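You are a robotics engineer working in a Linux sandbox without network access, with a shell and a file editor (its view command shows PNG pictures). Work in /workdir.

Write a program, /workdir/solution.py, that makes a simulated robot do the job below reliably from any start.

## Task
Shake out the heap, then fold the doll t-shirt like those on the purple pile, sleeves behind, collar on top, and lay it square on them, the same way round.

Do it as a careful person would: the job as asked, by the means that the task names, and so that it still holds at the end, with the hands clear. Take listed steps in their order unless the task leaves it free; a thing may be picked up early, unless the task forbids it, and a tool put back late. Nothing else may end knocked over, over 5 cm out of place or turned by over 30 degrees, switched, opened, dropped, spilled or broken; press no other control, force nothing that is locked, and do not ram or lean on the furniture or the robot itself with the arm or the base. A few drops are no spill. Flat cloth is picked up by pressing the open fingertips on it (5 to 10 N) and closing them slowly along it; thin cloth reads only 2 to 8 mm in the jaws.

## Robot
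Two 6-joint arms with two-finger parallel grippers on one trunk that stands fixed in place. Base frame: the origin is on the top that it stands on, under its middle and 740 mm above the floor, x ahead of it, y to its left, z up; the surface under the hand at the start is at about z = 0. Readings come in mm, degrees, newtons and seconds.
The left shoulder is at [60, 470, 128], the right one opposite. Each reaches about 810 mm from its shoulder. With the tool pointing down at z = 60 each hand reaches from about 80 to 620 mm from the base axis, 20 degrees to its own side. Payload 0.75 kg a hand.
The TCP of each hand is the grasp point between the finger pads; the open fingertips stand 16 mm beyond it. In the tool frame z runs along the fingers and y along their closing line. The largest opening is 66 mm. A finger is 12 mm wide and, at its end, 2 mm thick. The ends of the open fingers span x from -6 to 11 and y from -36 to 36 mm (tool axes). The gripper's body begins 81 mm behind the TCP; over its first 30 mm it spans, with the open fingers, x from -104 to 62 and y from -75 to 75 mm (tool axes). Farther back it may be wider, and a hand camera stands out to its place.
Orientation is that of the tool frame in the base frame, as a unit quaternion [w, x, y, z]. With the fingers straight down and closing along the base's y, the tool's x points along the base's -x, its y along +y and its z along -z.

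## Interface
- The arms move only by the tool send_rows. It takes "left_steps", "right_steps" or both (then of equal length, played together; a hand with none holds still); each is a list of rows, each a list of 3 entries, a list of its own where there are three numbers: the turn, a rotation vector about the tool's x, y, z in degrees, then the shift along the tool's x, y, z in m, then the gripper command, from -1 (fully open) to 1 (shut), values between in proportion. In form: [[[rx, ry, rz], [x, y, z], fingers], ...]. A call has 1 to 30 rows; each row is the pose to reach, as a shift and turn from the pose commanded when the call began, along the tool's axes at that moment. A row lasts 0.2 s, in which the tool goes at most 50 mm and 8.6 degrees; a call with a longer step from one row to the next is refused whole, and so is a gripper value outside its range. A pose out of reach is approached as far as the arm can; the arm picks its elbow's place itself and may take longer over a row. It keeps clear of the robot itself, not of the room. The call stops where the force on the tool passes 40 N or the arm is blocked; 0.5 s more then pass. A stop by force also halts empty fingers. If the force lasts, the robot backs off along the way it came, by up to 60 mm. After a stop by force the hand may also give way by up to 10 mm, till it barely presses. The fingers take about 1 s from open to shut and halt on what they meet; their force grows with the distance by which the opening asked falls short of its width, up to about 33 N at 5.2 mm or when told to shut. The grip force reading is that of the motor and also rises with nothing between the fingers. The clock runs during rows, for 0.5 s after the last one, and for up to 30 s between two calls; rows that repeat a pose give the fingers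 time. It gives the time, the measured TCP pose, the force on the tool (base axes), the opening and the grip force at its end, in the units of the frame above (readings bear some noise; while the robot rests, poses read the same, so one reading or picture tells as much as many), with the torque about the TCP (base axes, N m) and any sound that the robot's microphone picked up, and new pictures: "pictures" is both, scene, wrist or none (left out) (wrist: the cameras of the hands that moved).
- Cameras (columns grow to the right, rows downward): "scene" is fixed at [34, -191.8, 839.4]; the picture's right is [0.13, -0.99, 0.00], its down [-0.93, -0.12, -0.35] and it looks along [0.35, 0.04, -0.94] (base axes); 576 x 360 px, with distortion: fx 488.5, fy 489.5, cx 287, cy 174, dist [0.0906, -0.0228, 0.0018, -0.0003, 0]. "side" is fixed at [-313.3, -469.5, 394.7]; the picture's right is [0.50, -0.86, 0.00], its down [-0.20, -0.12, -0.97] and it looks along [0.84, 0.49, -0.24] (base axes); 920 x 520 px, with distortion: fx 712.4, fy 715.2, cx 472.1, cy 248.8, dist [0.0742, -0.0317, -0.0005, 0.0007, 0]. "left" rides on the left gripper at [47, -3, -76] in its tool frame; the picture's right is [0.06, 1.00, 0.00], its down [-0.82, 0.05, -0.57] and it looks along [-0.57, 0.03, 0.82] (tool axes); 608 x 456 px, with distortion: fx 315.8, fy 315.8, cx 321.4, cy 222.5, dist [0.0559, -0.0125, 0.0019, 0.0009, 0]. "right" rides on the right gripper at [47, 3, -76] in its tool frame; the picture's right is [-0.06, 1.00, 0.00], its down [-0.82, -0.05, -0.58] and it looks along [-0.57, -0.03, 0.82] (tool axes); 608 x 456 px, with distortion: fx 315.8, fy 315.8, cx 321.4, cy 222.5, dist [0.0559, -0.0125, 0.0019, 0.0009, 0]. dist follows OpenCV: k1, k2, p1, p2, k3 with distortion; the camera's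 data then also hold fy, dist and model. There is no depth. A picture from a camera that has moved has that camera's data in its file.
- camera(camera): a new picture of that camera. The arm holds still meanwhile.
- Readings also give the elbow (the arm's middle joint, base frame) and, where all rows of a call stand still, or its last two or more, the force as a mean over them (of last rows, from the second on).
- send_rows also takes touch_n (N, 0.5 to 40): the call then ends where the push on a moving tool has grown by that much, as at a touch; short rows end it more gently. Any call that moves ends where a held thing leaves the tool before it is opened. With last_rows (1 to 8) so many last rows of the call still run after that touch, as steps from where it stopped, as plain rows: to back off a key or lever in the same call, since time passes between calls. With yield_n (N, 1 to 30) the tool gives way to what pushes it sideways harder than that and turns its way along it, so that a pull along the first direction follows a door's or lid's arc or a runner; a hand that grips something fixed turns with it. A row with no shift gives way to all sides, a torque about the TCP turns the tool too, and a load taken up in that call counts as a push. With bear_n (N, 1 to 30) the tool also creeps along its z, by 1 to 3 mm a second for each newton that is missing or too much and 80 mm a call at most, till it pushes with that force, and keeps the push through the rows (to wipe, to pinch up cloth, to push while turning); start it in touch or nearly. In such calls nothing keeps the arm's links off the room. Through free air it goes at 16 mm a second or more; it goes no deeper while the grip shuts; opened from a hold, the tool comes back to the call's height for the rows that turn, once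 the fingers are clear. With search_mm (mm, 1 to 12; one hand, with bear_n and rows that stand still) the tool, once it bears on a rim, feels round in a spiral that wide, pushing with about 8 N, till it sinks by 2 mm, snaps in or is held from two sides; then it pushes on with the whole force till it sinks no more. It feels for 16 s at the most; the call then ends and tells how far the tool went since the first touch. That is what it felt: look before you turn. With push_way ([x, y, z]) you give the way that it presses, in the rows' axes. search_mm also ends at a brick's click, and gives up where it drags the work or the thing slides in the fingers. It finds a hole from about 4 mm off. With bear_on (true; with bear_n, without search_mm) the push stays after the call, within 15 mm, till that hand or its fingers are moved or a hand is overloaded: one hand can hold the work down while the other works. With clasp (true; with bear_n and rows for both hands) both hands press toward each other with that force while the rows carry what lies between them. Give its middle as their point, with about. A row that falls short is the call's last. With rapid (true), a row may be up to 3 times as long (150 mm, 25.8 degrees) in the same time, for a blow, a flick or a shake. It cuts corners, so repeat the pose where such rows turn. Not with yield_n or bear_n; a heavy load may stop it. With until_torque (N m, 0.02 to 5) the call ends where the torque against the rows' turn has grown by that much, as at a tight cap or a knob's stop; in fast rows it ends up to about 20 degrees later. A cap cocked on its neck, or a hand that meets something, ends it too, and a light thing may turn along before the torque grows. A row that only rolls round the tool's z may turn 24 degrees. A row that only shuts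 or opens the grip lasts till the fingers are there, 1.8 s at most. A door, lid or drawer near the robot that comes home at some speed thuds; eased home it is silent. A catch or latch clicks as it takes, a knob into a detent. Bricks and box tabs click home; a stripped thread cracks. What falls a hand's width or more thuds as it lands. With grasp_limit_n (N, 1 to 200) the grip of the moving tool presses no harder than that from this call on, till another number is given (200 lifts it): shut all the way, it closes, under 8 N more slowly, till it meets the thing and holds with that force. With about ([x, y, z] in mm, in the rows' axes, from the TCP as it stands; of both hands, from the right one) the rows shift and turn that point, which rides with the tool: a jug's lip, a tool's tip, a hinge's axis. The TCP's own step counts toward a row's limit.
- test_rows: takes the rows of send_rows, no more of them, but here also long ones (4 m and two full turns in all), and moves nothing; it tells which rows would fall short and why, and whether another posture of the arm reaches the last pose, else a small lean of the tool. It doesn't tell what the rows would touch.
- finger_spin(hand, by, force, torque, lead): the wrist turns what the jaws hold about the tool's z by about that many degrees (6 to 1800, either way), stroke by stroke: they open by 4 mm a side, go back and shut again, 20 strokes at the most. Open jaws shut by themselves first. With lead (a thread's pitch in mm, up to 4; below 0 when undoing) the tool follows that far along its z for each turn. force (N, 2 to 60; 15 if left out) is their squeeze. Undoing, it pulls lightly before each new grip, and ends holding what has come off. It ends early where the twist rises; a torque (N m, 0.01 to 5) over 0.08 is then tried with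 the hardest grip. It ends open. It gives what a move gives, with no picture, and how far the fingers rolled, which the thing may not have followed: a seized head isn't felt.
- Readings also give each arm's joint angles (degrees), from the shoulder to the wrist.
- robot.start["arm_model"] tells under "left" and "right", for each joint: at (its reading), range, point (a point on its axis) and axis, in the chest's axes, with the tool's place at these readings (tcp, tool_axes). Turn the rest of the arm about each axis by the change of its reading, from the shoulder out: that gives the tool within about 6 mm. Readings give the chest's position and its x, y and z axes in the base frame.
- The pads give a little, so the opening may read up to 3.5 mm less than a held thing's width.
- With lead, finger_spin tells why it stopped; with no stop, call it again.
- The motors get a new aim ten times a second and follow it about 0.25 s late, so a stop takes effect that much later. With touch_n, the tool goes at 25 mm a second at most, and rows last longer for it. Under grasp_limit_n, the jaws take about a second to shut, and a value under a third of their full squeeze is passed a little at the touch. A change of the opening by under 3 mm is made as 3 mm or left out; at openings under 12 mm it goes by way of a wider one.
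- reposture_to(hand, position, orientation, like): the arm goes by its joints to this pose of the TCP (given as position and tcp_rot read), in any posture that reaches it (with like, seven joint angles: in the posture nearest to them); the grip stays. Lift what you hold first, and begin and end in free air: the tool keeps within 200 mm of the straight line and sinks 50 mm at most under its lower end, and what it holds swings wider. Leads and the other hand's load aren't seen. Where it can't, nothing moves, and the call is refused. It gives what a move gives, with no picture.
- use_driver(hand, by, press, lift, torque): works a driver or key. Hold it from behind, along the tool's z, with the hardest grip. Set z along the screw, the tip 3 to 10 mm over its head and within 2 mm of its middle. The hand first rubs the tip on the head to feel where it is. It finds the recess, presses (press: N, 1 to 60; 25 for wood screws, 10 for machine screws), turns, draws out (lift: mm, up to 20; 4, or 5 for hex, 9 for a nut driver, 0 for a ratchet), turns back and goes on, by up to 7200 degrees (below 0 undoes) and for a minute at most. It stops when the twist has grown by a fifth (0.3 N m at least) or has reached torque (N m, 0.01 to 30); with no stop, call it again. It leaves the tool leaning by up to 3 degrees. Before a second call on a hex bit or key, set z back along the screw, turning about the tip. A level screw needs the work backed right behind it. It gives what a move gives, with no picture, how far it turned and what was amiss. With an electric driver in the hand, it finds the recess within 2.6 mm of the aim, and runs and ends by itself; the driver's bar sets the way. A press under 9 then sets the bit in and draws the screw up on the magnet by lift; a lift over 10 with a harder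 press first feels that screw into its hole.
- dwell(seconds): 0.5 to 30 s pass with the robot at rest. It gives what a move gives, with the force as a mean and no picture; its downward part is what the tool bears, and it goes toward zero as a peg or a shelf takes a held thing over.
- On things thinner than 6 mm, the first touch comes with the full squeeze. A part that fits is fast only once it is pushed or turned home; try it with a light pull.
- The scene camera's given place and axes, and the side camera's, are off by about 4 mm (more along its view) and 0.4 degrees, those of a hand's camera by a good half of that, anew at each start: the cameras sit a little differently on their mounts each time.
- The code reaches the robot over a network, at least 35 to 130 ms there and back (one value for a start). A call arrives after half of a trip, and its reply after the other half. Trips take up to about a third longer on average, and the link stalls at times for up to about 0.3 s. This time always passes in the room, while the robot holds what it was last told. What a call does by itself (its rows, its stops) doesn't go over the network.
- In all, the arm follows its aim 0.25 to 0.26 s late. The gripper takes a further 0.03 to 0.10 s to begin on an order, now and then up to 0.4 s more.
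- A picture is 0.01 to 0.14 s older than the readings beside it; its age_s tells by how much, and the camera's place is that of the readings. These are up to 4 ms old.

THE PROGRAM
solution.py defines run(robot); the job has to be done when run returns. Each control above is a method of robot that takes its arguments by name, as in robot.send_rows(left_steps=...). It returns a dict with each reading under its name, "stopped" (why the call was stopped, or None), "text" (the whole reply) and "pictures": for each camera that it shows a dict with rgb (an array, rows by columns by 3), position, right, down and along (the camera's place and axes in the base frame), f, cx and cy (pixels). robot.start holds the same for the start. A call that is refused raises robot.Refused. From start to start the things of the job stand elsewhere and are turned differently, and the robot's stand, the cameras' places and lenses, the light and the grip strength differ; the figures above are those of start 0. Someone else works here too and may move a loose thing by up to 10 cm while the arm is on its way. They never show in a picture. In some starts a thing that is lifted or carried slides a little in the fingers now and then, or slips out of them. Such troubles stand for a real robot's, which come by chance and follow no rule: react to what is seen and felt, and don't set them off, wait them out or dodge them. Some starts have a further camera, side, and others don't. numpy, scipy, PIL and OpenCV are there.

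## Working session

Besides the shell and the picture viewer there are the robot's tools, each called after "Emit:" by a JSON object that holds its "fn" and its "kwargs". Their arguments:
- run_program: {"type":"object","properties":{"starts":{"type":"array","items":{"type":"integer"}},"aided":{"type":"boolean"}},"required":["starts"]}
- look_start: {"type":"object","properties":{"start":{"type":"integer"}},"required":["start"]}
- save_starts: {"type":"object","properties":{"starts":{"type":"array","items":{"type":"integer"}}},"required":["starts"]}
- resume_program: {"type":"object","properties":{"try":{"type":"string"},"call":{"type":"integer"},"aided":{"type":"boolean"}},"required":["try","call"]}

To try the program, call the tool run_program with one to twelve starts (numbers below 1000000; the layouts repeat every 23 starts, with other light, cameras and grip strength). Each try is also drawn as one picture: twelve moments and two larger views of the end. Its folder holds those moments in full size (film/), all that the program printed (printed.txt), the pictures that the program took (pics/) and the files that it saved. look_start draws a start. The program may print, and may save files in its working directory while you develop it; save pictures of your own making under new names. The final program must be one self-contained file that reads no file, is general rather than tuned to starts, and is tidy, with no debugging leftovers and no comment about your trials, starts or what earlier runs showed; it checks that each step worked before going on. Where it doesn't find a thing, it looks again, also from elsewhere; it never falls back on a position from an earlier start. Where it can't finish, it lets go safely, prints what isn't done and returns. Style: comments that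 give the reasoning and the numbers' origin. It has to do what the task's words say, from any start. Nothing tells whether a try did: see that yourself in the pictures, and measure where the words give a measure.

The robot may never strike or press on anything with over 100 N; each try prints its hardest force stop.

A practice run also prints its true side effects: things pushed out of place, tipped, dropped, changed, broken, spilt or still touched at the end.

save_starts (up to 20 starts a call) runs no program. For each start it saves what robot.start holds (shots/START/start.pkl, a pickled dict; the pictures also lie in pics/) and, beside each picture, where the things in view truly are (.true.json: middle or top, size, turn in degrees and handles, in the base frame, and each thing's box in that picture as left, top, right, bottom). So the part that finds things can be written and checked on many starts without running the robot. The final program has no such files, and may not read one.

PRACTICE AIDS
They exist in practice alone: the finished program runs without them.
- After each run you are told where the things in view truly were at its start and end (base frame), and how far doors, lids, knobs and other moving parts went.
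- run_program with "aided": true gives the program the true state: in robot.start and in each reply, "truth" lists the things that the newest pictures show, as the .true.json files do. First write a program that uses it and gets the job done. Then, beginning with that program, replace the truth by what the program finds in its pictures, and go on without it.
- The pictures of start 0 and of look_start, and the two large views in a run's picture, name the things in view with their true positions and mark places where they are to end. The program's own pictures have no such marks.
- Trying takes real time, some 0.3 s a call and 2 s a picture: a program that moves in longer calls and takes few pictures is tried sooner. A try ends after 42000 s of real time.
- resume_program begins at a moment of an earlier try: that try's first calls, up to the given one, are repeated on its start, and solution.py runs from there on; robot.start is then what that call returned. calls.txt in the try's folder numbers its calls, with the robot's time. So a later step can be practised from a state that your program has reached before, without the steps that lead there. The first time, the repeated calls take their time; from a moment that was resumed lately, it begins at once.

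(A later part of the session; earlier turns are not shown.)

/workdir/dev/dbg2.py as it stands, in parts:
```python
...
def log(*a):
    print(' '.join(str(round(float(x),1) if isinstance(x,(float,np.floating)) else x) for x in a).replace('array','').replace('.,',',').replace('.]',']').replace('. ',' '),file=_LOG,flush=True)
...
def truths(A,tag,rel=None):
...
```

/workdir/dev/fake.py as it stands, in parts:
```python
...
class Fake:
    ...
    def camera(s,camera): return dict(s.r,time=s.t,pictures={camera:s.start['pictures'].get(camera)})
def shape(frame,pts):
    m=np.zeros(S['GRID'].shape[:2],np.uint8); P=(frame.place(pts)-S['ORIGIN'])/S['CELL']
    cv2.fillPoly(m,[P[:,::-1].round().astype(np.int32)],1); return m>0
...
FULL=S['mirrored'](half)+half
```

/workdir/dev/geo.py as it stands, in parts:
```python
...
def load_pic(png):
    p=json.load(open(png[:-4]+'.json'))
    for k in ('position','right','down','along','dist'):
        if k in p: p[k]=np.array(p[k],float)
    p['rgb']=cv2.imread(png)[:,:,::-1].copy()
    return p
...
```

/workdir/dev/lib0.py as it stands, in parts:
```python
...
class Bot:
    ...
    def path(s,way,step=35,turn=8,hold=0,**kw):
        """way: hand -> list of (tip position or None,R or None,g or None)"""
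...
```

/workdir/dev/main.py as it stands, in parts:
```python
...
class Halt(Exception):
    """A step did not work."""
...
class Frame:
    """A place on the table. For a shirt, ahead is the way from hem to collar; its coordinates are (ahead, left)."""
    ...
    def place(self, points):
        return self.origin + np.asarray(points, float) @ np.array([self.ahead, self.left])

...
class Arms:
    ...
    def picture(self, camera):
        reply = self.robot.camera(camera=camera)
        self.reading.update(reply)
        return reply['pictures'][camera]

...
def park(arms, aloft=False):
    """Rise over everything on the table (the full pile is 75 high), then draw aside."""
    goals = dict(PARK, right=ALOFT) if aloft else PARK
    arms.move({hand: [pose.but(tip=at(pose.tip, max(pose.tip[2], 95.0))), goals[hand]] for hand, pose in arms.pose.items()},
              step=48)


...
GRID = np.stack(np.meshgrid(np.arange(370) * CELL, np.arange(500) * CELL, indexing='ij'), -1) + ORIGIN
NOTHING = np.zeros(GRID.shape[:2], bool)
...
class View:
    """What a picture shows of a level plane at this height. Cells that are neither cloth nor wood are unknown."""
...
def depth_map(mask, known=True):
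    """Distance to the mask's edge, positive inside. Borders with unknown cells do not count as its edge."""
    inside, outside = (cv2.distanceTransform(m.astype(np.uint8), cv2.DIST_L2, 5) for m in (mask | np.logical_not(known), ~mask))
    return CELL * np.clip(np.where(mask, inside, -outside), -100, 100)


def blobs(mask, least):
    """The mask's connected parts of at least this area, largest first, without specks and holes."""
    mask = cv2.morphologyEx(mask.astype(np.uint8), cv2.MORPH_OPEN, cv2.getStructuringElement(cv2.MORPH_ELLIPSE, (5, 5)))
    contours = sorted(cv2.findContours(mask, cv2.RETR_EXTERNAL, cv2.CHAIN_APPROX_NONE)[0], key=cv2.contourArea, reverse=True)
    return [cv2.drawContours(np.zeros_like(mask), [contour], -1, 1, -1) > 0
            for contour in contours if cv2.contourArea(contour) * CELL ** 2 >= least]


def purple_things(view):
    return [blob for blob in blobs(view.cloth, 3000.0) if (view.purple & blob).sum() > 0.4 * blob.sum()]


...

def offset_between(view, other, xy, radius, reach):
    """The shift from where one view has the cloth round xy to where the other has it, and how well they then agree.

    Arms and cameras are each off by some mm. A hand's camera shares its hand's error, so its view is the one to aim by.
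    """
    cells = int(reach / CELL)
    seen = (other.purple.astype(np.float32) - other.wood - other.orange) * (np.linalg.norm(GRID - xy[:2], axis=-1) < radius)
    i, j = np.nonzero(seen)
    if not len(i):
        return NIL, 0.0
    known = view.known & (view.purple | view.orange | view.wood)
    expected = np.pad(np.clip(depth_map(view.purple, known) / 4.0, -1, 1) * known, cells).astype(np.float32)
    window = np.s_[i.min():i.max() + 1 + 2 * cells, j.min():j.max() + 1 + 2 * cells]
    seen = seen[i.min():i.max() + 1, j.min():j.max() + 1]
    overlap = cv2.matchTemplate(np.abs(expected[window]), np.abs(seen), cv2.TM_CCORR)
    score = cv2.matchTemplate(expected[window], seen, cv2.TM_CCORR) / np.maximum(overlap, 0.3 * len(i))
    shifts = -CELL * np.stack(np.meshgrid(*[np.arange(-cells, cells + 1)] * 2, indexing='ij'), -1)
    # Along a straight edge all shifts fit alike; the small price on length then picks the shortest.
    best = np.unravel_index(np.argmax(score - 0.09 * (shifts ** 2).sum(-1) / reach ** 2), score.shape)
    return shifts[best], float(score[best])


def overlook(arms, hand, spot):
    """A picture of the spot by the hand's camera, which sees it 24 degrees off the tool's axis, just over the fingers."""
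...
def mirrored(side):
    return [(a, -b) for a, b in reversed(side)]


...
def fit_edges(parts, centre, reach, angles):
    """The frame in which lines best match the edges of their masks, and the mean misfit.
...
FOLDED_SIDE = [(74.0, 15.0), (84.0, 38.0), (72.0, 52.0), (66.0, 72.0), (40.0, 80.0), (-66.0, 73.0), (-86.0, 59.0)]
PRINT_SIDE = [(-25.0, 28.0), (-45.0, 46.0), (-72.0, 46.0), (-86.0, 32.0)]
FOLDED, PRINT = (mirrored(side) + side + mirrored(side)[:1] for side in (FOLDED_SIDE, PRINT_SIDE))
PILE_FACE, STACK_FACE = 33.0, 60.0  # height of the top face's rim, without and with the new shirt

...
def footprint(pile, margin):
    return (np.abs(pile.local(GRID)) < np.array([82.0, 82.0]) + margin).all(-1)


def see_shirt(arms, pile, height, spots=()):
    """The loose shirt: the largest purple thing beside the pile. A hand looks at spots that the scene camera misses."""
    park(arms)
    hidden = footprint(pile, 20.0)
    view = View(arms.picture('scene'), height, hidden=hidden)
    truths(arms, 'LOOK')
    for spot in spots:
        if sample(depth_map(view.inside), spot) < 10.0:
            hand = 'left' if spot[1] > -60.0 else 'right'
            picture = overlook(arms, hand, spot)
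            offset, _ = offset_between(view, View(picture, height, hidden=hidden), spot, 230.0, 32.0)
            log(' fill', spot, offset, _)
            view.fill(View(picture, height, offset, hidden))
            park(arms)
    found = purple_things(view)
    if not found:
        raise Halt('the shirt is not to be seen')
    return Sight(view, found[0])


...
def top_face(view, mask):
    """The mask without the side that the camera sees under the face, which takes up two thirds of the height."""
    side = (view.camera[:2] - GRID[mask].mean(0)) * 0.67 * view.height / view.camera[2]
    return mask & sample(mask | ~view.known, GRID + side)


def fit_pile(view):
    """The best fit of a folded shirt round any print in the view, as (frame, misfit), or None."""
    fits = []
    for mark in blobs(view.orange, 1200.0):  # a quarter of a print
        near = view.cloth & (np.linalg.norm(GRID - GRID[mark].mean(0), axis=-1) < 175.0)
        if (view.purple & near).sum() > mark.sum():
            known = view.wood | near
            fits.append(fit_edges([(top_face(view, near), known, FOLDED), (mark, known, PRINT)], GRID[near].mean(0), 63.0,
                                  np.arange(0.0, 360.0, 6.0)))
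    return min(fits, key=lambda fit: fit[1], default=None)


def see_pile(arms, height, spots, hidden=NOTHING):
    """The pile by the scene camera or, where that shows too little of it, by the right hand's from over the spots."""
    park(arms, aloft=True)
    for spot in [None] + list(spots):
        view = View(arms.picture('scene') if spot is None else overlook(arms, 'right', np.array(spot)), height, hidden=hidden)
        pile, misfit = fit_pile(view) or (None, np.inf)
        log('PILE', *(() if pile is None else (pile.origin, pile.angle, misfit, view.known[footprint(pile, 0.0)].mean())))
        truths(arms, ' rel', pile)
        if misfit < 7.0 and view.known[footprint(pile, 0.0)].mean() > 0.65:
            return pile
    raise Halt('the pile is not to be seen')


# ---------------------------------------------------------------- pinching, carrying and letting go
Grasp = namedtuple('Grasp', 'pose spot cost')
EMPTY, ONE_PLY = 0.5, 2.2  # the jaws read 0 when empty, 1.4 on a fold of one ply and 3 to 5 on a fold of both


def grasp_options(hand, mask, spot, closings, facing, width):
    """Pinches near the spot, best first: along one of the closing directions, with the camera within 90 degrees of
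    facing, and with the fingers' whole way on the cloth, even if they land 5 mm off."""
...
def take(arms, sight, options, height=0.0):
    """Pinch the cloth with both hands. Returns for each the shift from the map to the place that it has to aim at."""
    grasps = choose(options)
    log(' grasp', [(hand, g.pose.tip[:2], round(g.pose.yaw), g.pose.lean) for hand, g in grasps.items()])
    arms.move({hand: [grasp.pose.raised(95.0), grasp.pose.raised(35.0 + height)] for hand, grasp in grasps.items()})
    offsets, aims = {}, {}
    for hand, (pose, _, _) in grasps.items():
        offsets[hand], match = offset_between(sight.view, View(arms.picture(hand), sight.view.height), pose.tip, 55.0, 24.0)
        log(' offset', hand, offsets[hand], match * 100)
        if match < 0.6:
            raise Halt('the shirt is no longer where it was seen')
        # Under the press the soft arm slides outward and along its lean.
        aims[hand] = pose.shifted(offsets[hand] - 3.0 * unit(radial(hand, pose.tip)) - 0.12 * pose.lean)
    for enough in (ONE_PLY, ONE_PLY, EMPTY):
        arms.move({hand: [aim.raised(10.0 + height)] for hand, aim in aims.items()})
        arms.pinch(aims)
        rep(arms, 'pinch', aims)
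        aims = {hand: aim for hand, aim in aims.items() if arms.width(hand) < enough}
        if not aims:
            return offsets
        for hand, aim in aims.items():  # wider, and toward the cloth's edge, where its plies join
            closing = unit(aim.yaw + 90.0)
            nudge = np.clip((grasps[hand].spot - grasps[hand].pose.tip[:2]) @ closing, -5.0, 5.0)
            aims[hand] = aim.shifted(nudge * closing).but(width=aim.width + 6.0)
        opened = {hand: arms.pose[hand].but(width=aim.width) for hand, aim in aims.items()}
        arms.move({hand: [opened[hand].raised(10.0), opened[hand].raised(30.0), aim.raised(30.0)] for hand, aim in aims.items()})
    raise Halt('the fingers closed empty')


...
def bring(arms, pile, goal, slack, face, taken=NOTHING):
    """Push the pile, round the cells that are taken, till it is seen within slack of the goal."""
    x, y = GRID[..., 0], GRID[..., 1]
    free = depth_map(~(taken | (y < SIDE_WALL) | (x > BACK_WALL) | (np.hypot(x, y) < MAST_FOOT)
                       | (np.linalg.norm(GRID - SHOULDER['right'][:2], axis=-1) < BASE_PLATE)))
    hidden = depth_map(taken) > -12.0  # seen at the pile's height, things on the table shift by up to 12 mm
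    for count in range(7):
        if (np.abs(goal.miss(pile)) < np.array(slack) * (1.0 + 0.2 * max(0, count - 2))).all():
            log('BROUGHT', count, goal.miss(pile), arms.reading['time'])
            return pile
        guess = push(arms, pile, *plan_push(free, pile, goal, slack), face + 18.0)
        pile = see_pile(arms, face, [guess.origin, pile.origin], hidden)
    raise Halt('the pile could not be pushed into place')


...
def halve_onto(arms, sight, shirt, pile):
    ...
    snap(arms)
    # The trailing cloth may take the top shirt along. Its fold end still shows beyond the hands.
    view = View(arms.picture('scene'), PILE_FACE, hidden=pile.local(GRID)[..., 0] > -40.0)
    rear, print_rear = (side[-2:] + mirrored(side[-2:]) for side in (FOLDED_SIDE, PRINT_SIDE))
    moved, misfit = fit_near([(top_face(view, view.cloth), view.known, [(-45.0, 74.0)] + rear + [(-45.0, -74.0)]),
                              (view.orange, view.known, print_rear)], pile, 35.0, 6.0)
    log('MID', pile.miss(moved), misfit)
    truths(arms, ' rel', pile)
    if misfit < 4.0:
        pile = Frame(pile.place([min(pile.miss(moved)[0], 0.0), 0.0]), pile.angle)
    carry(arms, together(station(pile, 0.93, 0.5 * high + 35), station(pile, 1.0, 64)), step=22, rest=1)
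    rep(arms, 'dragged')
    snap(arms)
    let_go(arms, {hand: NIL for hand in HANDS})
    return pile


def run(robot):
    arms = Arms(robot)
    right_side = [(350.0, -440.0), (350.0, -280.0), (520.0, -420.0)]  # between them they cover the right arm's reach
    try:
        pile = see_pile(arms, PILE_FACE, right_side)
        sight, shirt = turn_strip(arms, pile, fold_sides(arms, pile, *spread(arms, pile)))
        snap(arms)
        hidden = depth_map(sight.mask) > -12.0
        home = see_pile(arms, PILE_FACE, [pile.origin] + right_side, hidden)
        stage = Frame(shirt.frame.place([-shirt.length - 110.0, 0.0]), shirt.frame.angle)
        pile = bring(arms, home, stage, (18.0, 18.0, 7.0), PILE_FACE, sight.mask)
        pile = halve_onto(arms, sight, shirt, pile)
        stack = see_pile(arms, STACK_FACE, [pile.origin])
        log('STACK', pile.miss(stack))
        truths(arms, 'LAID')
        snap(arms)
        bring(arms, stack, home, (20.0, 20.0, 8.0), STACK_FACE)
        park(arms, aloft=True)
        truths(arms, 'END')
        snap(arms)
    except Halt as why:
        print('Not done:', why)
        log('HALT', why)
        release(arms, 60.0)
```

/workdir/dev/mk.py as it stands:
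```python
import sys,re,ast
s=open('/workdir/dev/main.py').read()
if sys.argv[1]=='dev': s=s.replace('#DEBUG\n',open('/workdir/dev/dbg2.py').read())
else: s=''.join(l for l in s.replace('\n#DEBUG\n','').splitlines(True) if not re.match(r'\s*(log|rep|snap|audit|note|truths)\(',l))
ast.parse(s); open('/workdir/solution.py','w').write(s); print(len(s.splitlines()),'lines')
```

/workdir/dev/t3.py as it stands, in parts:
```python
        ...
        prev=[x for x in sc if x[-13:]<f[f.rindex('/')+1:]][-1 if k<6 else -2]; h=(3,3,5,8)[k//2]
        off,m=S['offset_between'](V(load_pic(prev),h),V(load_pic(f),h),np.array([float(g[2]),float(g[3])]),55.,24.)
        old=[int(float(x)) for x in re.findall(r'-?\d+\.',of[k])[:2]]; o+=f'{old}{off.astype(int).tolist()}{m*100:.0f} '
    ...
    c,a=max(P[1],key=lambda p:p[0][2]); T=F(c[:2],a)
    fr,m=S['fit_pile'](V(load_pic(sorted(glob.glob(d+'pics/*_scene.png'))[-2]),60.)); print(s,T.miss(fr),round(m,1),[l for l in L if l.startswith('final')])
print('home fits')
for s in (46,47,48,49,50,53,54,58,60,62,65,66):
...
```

View /workdir/view/a.png

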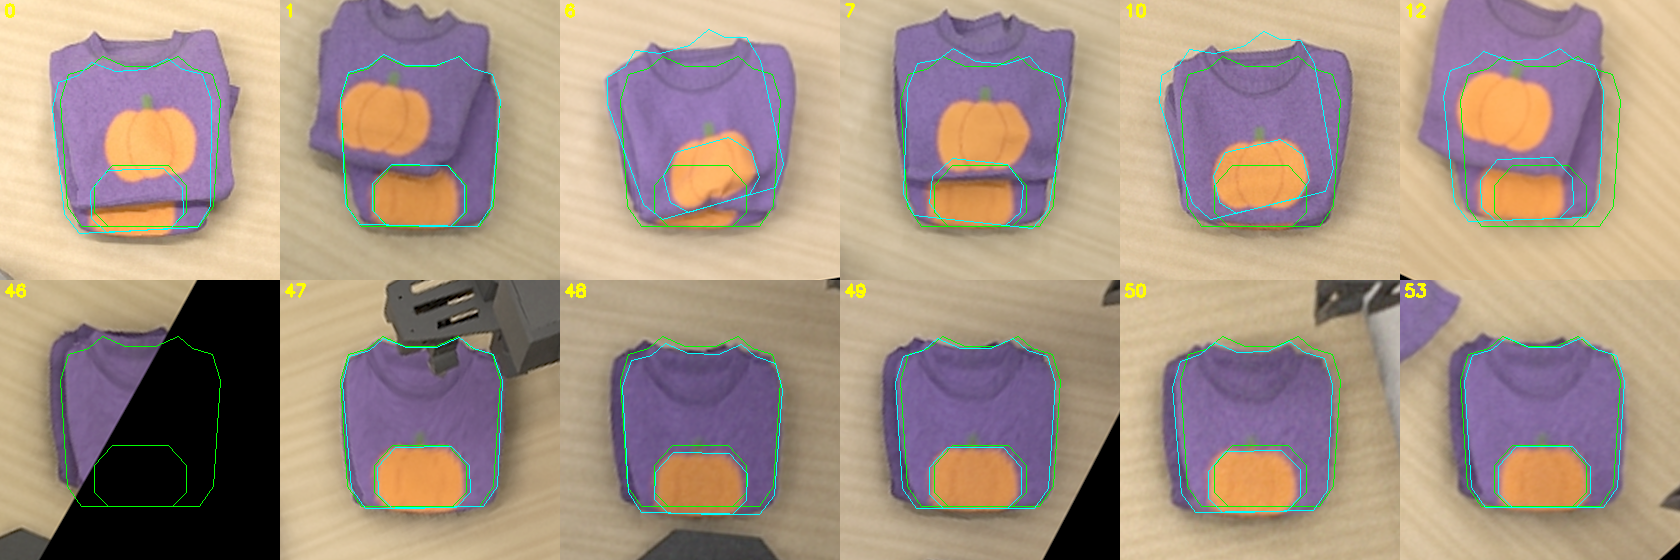

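```bash
cd /workdir && python3 - <<'E'
import re
s=open('dev/main.py').read()
s=s.replace('''def offset_between(view, other, xy, radius, reach):
    """The shift from where one view has the cloth round xy to where the other has it, and how well they then agree.
''','''def offset_between(view, other, layer, xy, radius, reach):
    """The shift from where one view has this layer round xy to where the other has it, and how well they then agree.
''')
s=s.replace('''    seen = (other.purple.astype(np.float32) - other.wood - other.orange) * (np.linalg.norm(GRID - xy[:2], axis=-1) < radius)
''','''    seen = (2 * getattr(other, layer).astype(np.float32) - 1) * other.known * (np.linalg.norm(GRID - xy[:2], axis=-1) < radius)
''')
s=s.replace('''    known = view.known & (view.purple | view.orange | view.wood)
    expected = np.pad(np.clip(depth_map(view.purple, known) / 4.0, -1, 1) * known, cells).astype(np.float32)
''','''    expected = np.pad(np.clip(depth_map(getattr(view, layer), view.known) / 4.0, -1, 1) * view.known, cells).astype(np.float32)
''')
s=s.replace("offset_between(view, View(picture, height, hidden=hidden), spot, 230.0, 32.0)","offset_between(view, View(picture, height, hidden=hidden), 'purple', spot, 230.0, 32.0)")
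s=s.replace("offset_between(sight.view, View(arms.picture(hand), sight.view.height), pose.tip, 55.0, 24.0)","offset_between(sight.view, View(arms.picture(hand), sight.view.height), 'cloth', pose.tip, 55.0, 24.0)")
old=s[s.index('def fit_pile(view):'):s.index('# ---------------------------------------------------------------- pinching')]
new='''def fit_pile(view):
    """Fits of a folded shirt round each print in the view, as (frame, misfit)."""
    for mark in blobs(view.orange, 1200.0):  # a quarter of a print
        near = view.cloth & (np.linalg.norm(GRID - GRID[mark].mean(0), axis=-1) < 175.0)
        if (view.purple & near).sum() > mark.sum():
            known = view.wood | near
            yield fit_edges([(top_face(view, near), known, FOLDED), (mark, known, PRINT)], GRID[near].mean(0), 63.0,
                            np.arange(0.0, 360.0, 6.0))


def fit_stack(view, angle):
    """The same for the pile with the new shirt on it, by its outline alone, turned up to 30 degrees from this angle."""
    for thing in purple_things(view):
        yield fit_edges([(top_face(view, thing), view.known, STACK)], GRID[thing].mean(0), 63.0, angle + np.arange(-30.0, 31.0, 6.0))


def see_pile(arms, face, guess=None, hidden=NOTHING):
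    """The pile by the scene camera or, where that shows too little of it, by the right hand's: first from over the
    guess, then from over three spots that cover the arm's reach between them."""
    park(arms, aloft=True)
    for spot in [None] + ([guess.origin] if guess else []) + [(350.0, -440.0), (350.0, -280.0), (520.0, -420.0)]:
        view = View(arms.picture('scene') if spot is None else overlook(arms, 'right', np.array(spot)), face, hidden=hidden)
        fits = fit_pile(view) if face == PILE_FACE else fit_stack(view, guess.angle)
        pile, misfit = min(fits, key=lambda fit: fit[1], default=(None, np.inf))
        log('PILE', *(() if pile is None else (pile.origin, pile.angle, misfit, view.known[footprint(pile, 0.0)].mean())))
        truths(arms, ' rel', pile)
        if misfit < 7.0 and view.known[footprint(pile, 0.0)].mean() > 0.65:
            return pile
    raise Halt('the pile is not to be seen')


'''
s=s.replace(old,new)
s=s.replace('''FOLDED, PRINT = (mirrored(side) + side + mirrored(side)[:1] for side in (FOLDED_SIDE, PRINT_SIDE))
''','''STACK_SIDE = [(86.0, 45.0), (78.0, 84.0), (-68.0, 76.0), (-88.0, 60.0)]  # the same with the new shirt on top
FOLDED, PRINT, STACK = (mirrored(side) + side + mirrored(side)[:1] for side in (FOLDED_SIDE, PRINT_SIDE, STACK_SIDE))
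''')
s=s.replace("pile = see_pile(arms, face, [guess.origin, pile.origin], hidden)","pile = see_pile(arms, face, guess, hidden)")
s=s.replace("    right_side = [(350.0, -440.0), (350.0, -280.0), (520.0, -420.0)]  # between them they cover the right arm's reach\n","")
s=s.replace("see_pile(arms, PILE_FACE, right_side)","see_pile(arms, PILE_FACE)")
s=s.replace("see_pile(arms, PILE_FACE, [pile.origin] + right_side, hidden)","see_pile(arms, PILE_FACE, pile, hidden)")
s=s.replace("see_pile(arms, STACK_FACE, [pile.origin])","see_pile(arms, STACK_FACE, pile)")
open('dev/main.py','w').write(s)
t=open('dev/t3.py').read()
t=t.replace("V(load_pic(f),h),np.array","V(load_pic(f),h),'cloth',np.array")
t=t.replace("S['fit_pile'](V(load_pic(sorted(glob.glob(d+'pics/*_scene.png'))[-2]),60.))","min(S['fit_stack'](V(load_pic(sorted(glob.glob(d+'pics/*_scene.png'))[-2]),60.),a+10),key=lambda f:f[1])")
t=t[:t.index("print('home fits')")]
open('dev/t3.py','w').write(t)
E
python3 dev/mk.py dev && python3 dev/t3.py
```

```text
985 lines
offsets old/new
0 [4,4][4,2]100 [8,-6][6,-6]100 [6,6][4,4]100 [4,-4][2,-2]100 [0,8][-2,6]100 [4,-6][6,-6]100 [-2,6][-2,6]100 [0,0][0,0]100 
1 [-4,6][-2,4]98 [2,0][0,2]98 [2,2][2,0]100 [0,-2][0,0]100 [0,8][-2,6]99 [-2,-2][0,-2]100 [0,4][-2,2]100 [0,-4][2,-2]100 
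2 [-2,14][0,14]100 [8,8][6,8]100 [4,2][0,2]100 [4,8][2,8]100 [2,12][0,10]100 [-2,12][2,8]99 [-4,6][0,8]100 [0,4][0,0]100 
3 [4,6][4,4]98 [10,-8][10,-6]100 [8,8][8,6]100 [0,-8][-2,-6]100 [2,10][0,8]98 [6,-10][8,-10]100 [0,4][-2,4]100 [0,0][0,0]100 
6 [-2,8][0,8]100 [0,-2][-2,0]99 [0,0][-2,-2]100 [-2,4][-2,4]100 [-4,8][-2,6]100 [-6,2][-2,2]99 [-2,4][0,6]100 [-4,8][-2,6]100 
10 [2,0][2,-2]97 [2,8][0,8]96 [2,0][0,0]100 [-2,8][-4,8]94 [2,4][-2,2]99 [-6,4][-4,4]93 [0,6][-2,8]100 [-4,16][-2,12]93 
12 [4,2][4,0]99 [8,-10][6,-8]100 [0,0][0,-2]100 [6,-12][4,-10]100 [-2,-2][0,-2]100 [4,-8][6,-6]100 [2,-6][2,-2]100 [4,-6][0,-8]100 
stack fits
0 [11.  3.  4.] 7.4 ['final [-22.1  -3.5] -1.0 [200.9 179.4]']
1 [6. 3. 8.] 7.8 ['final [-32.  -10.6] 14.0 [225.  180.1]']
2 [ 47. -77.  13.] 8.0 ['final [-36.1 -26. ] 3.0 [209.2 250. ]']
3 [1. 3. 3.] 5.8 ['final [  4.7 -45.9] 4.0 [178.8 270. ]']
6 [  9. -10.   0.] 4.7 ['final [-7.1 -4.4] 1.0 [183.5 186.2]']
7 [35. -4. -2.] 6.1 ['final [-22.5  -4.1] -2.0 [210.7 176.1]']
10 [ 5. -5. -4.] 5.3 ['final [-7.2  2.5] -1.0 [182.7 184.7]']
12 [ 53.  25. -14.] 7.2 ['final [-22.5   0.7] 19.0 [226.4 177.4]']
```

```bash
cd /workdir && python3 - <<'E'
s=open('dev/main.py').read()
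s=s.replace("if misfit < 7.0 and view.known[footprint(pile, 0.0)].mean() > 0.65:","if misfit < (7.0 if face == PILE_FACE else 10.0) and view.known[footprint(pile, 0.0)].mean() > 0.65:")
open('dev/main.py','w').write(s)
E
python3 dev/mk.py dev
cat > dev/dry.py <<'E'
"""dry.py n...: kinematic dry run of main.py with stubbed perception"""
import sys,time,io; sys.path.insert(0,'/workdir/dev')
from fake import *
F=S['Frame']; G=S['GRID']; real=dict(S)
def go(n,seed=0):
    S.update(real); rng=np.random.default_rng(n+1000*seed); buf=io.StringIO(); S['_LOG']=buf
    P=S['PILES'][n%23]; W=dict(pile=F(P[:2],P[2]),stage='heap',f=F((345+rng.normal(0,6),98+rng.normal(0,6)),75+rng.normal(0,3)),L=338)
    def poly():
        st=W['stage']
        if st in('pleat','flat'): return [(a if a>-200 else -W['L'],b) for a,b in FULL]
        strip=[(-9,18),(0,41),(-22,86),(-338,74)]
        return S['mirrored'](half if st=='x' else strip)+(half if st=='one' else strip)
    class V:
        def __init__(s,mask,h):
            s.cloth=s.purple=mask; s.wood=~mask; s.known=s.inside=np.ones_like(mask); s.orange=mask&False; s.height=h; s.camera=np.array([34,-190,840.])
    def see_shirt(arms,pile,height,spots=(),**k):
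        if W['stage']=='heap':
            S['park'](arms); v=S['View'](arms.picture('scene'),3.,hidden=S['footprint'](pile,20.)); return S['Sight'](v,S['purple_things'](v)[0])
        S['park'](arms); m=shape(W['f'],poly()); return S['Sight'](V(m,height),m)
    def after(name,fn):
        def w(*a,**k):
            r=real[name](*a,**k); fn(r,*a); return r
        S[name]=w
    after('shake_out',lambda *a:W.update(stage='pleat',L=240))
    after('smooth',lambda *a:W.update(stage='flat',L=334))
    after('tuck',lambda r,arms,sight,shirt,side:W.update(stage='one' if side<0 else 'two'))
    def slid(r,arms,rows):
        if W['stage']=='two': R=S['RUNWAY']; W['f']=F(R.origin+rng.normal(0,6,2),R.angle+rng.normal(0,2))
    after('press_and_slide',slid)
    def pushed(r,*a): W['pile']=F(r.origin+rng.normal(0,4,2),r.angle+rng.normal(0,2.5))
    after('push',pushed)
    def see_pile(arms,face,guess=None,hidden=None):
        S['park'](arms,aloft=True); return W['pile']
    S.update(see_shirt=see_shirt,see_pile=see_pile,offset_between=lambda *a:(rng.normal(0,4,2),1.0))
    r=Fake(n); t=time.process_time(); S['run'](r)
    return r.t,time.process_time()-t,buf.getvalue()
if __name__=='__main__':
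    for n in map(int,sys.argv[2:]):
        t,c,L=go(n); print('==',n,round(t),'s cpu',round(c))
        print(L if sys.argv[1]=='v' else '\n'.join(l for l in L.split('\n') if any(k in l for k in('NEAR','ROOM','STRAIN','ROLL','HALT','BROUGHT'))))
E
python3 dev/dry.py v 0
```

```text
985 lines
== 0 166 s cpu 3
 grasp [('left', ([330, -66]), -11, ([15, -3])), ('right', ([ 498, -152]), 29, ([-4, -2]))]
 offset left [ 0 -2] 100.0
 offset right [1 5] 100.0
pinch t=12.0 | l [328 -61   3] e=[0 0 7] w=3 | r [ 496 -145    3] e=[0 0 7] w=3
   NEAR 19.7 [328 -46  19] [ 471 -149   99]
shaken t=21.2 | l [320 127 387] e=[0 0 7] w=3 | r [ 320 -217  387] e=[0 0 7] w=3
laid t=27.2 | l [150  52  19] e=[0 0 7] w=3 | r [490 -39  19] e=[0 0 7] w=3
lying [347  98] 77.0 0.8 | [ 292 -138] 77.0 0.8 | 76.8 242.2
slid t=41.4 | l [341  71  10] e=[0 0 7] w=62.0 | r [ 272 -223   10] e=[0 0 7] w=62.0
lying [347  98] 76.8 0.9 | [ 270 -230] 76.8 0.7 | 76.8 337.0
 grasp [('left', ([416,  39]), -103, ([-1, -5])), ('right', ([ 341, -228]), 77, ([ 2, 10]))]
 offset left [ 4 -3] 100.0
 offset right [-5 -2] 100.0
pinch t=52.6 | l [421  38  10] e=[0 0 7] w=3 | r [ 329 -233   10] e=[0 0 7] w=3
 from left [-37 -82]
 from right [-327  -62]
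tucked t=58.0 | l [407  45  23] e=[0 0 7] w=3 | r [ 313 -233   23] e=[0 0 7] w=3
lying [347  98] 76.8 0.9 | [ 270 -232] 77.8 1.1 | 76.8 339.4
 widest 84.8
 grasp [('left', ([260,  75]), -103, ([-1, -5])), ('right', ([ 208, -199]), 77, ([ 2, 10]))]
 offset left [ 0 -9] 100.0
 offset right [-1 -5] 100.0
pinch t=71.0 | l [263  68  10] e=[0 0 7] w=3 | r [ 201 -207   10] e=[0 0 7] w=3
 from left [-36  78]
 from right [-329   73]
tucked t=76.4 | l [279  68  23] e=[0 0 7] w=3 | r [ 216 -214   23] e=[0 0 7] w=3
lying [347  98] 76.8 1.0 | [ 272 -233] 77.8 1.3 | 77.1 339.6
 widest 87.1
slid t=94.0 | l [589  -8  18] e=[0 0 7] w=30.0 | r [383 -79  12] e=[0 0 7] w=30.0
lying [645   8] 17.0 1.2 | [322 -99] 18.0 1.3 | 18.2 340.2
  plan 660.5 [(1, 364, -3)]
 down t=105.4 | r [ 345 -590   18] e=[0 0 7] w=66.0
 pushed t=110.6 | r [ 236 -211   18] e=[0 0 7] w=66.0
   tilt -20.0 flip 0.0 to [ 218 -133] 18.2
BROUGHT 1 [ 3  3 -0] 115.8
 grasp [('left', ([452,   7]), -72, ([ 11, -33])), ('right', ([ 488, -105]), 108, ([-11,  33]))]
 offset left [ 5 -3] 100.0
 offset right [1 4] 100.0
pinch t=124.0 | l [458  12  18] e=[0 0 7] w=3 | r [ 485 -108   18] e=[0 0 7] w=3
 band -79.8 81.6 grips {'left': ([-181,   67]), 'right': ([-191,  -63])}
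HIGH 125.0
MID [54 19 -5] 4.0
dragged t=130.6 | l [132 -89  71] e=[0 0 7] w=3 | r [ 161 -215   71] e=[0 0 7] w=3
STACK [0 0 0]
  plan 639.8 [(3, 142, -18), (3, 227, 22)]
 down t=142.2 | r [171 -16  18] e=[0 0 7] w=66.0
 pushed t=144.8 | r [ 245 -182   18] e=[0 0 7] w=66.0
   tilt 22.0 flip 180.0 to [ 252 -267] -0.5
  plan 368.5 [(3, 225, 24)]
 down t=155.8 | r [ 247 -147   18] e=[0 0 7] w=66.0
 pushed t=159.2 | r [ 270 -411   18] e=[0 0 7] w=66.0
   tilt 22.0 flip 180.0 to [ 309 -487] 22.0
BROUGHT 2 [-6  2 -3] 165.2
```

```bash
cd /workdir && nproc && seq 0 22 | xargs -P 4 -n 6 python3 dev/dry.py q 2>&1 | cut -c1-150 | awk '/^==/{printf "\n%s ",$0;next}{printf "| %s ",$0}' | sed 's/  */ /g' | cut -c1-420
```

```text
2
| solution.py:529: RuntimeWarning: Mean of empty slice. | side = (view.camera[:2] - GRID[mask].mean(0)) * 0.67 * view.height / view.camera[2] | 
numpy/_core/_methods.py:136: RuntimeWarning: invalid va | ret = um.true_divide( | solution.py:369: RuntimeWarning: invalid value encountered in cast | index = np.clip(np.round((poin
== 18 178 s cpu 3 | BROUGHT 2 [-1 -3 2] 125.4 | BROUGHT 2 [-4 -1 2] 176.6 
== 19 181 s cpu 2 | BROUGHT 2 [ 9 -1 -2] 128.8 | BROUGHT 2 [-4 4 -1] 180.2 
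== 20 182 s cpu 3 | BROUGHT 3 [ 9 -12 -2] 133.0 | BROUGHT 2 [-4 7 5] 181.0 
== 21 172 s cpu 3 | BROUGHT 2 [ 4 -3 2] 125.0 | BROUGHT 2 [-2 3 1] 171.2 
== 22 166 s cpu 2 | BROUGHT 1 [-1 -0 4] 115.6 | ROOM left 1.4 [113 -68 64] -71.0 [ 0 -37] | ROOM left 1.4 [113 -68 64] -71.0 [ 0 -37] | BROUGHT 2 [-0 -2 5] 164.8 
== 12 165 s cpu 3 | BROUGHT 2 [-2 -1 -0] 126.8 | BROUGHT 1 [ 6 -7 -2] 164.4 
== 13 168 s cpu 2 | BROUGHT 2 [4 7 5] 128.4 | BROUGHT 1 [-14 3 6] 166.8 
== 14 188 s cpu 3 | BROUGHT 3 [2 0 1] 137.2 | BROUGHT 2 [-6 1 2] 187.2 
== 15 162 s cpu 3 | BROUGHT 2 [-1 -1 3] 123.8 | BROUGHT 1 [-3 -9 2] 160.6 
== 16 198 s cpu 3 | NEAR 14.0 [314 -42 19] [ 460 -137 97] | BROUGHT 4 [-4 5 -4] 146.8 | BROUGHT 2 [-4 6 3] 196.6 
== 17 174 s cpu 2 | BROUGHT 2 [-1 -5 -2] 123.8 | BROUGHT 2 [-8 7 1] 172.8 
== 0 166 s cpu 3 | NEAR 19.7 [328 -46 19] [ 471 -149 99] | BROUGHT 1 [ 3 3 -0] 115.8 | BROUGHT 2 [-6 2 -3] 165.2 
== 1 177 s cpu 3 | BROUGHT 2 [-3 5 3] 126.0 | BROUGHT 2 [-3 1 2] 176.0 
== 2 163 s cpu 2 | BROUGHT 1 [ 3 -4 4] 114.2 | BROUGHT 2 [-3 -1 4] 162.4 
== 3 164 s cpu 2 | BROUGHT 2 [ 7 0 -1] 127.0 | BROUGHT 1 [ 9 8 -6] 163.2 
== 4 175 s cpu 2 | NEAR 19.3 [253 -84 19] [ 395 -194 83] | BROUGHT 2 [ 2 2 -0] 124.4 | BROUGHT 2 [ 2 -6 4] 173.6 
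== 5 175 s cpu 2 | BROUGHT 2 [ 6 -1 0] 124.6 | BROUGHT 2 [-4 -0 1] 173.6 
== 6 175 s cpu 4 | BROUGHT 2 [1 2 2] 125.0 | BROUGHT 2 [-0 8 -2] 174.4 
== 7 177 s cpu 3 | BROUGHT 2 [-2 -5 1] 128.8 | BROUGHT 2 [-8 -2 -2] 176.2 
== 8 176 s cpu 2 | BROUGHT 2 [-1 -6 2] 124.8 | BROUGHT 2 [-17 -8 7] 175.0 
== 9 177 s cpu 3 | BROUGHT 3 [-3 18 6] 137.8 | BROUGHT 1 [-12 -4 0] 175.6 
== 10 188 s cpu 2 | BROUGHT 3 [-2 -7 -1] 137.8 | BROUGHT 2 [-7 6 4] 187.0 
== 11 176 s cpu 2 | BROUGHT 2 [-5 3 -0] 126.0 | BROUGHT 2 [ 0 -3 1] 175.2 
```

```bash
cd /workdir && python3 - <<'E'
s=open('dev/main.py').read()
s=s.replace("side = (view.camera[:2] - GRID[mask].mean(0)) * 0.67","side = (view.camera[:2] - GRID) * 0.67")
s=s.replace("    if misfit < 4.0:\n        pile = Frame(pile.place([min(","    if misfit < 3.6:\n        pile = Frame(pile.place([min(")
open('dev/main.py','w').write(s)
E
python3 dev/mk.py dev && python3 dev/dry.py q 3 && python3 dev/t3.py | tail -4
```

```text
985 lines
== 3 164 s cpu 3
BROUGHT 2 [ 7  0 -1] 127.0
BROUGHT 1 [ 9  8 -6] 163.2
6 [ 5. -6. -3.] 5.4 ['final [-7.1 -4.4] 1.0 [183.5 186.2]']
7 [ 3. -1. -2.] 6.8 ['final [-22.5  -4.1] -2.0 [210.7 176.1]']
10 [ 2. -5. -3.] 5.4 ['final [-7.2  2.5] -1.0 [182.7 184.7]']
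12 [ 57.  29. -14.] 7.2 ['final [-22.5   0.7] 19.0 [226.4 177.4]']
```

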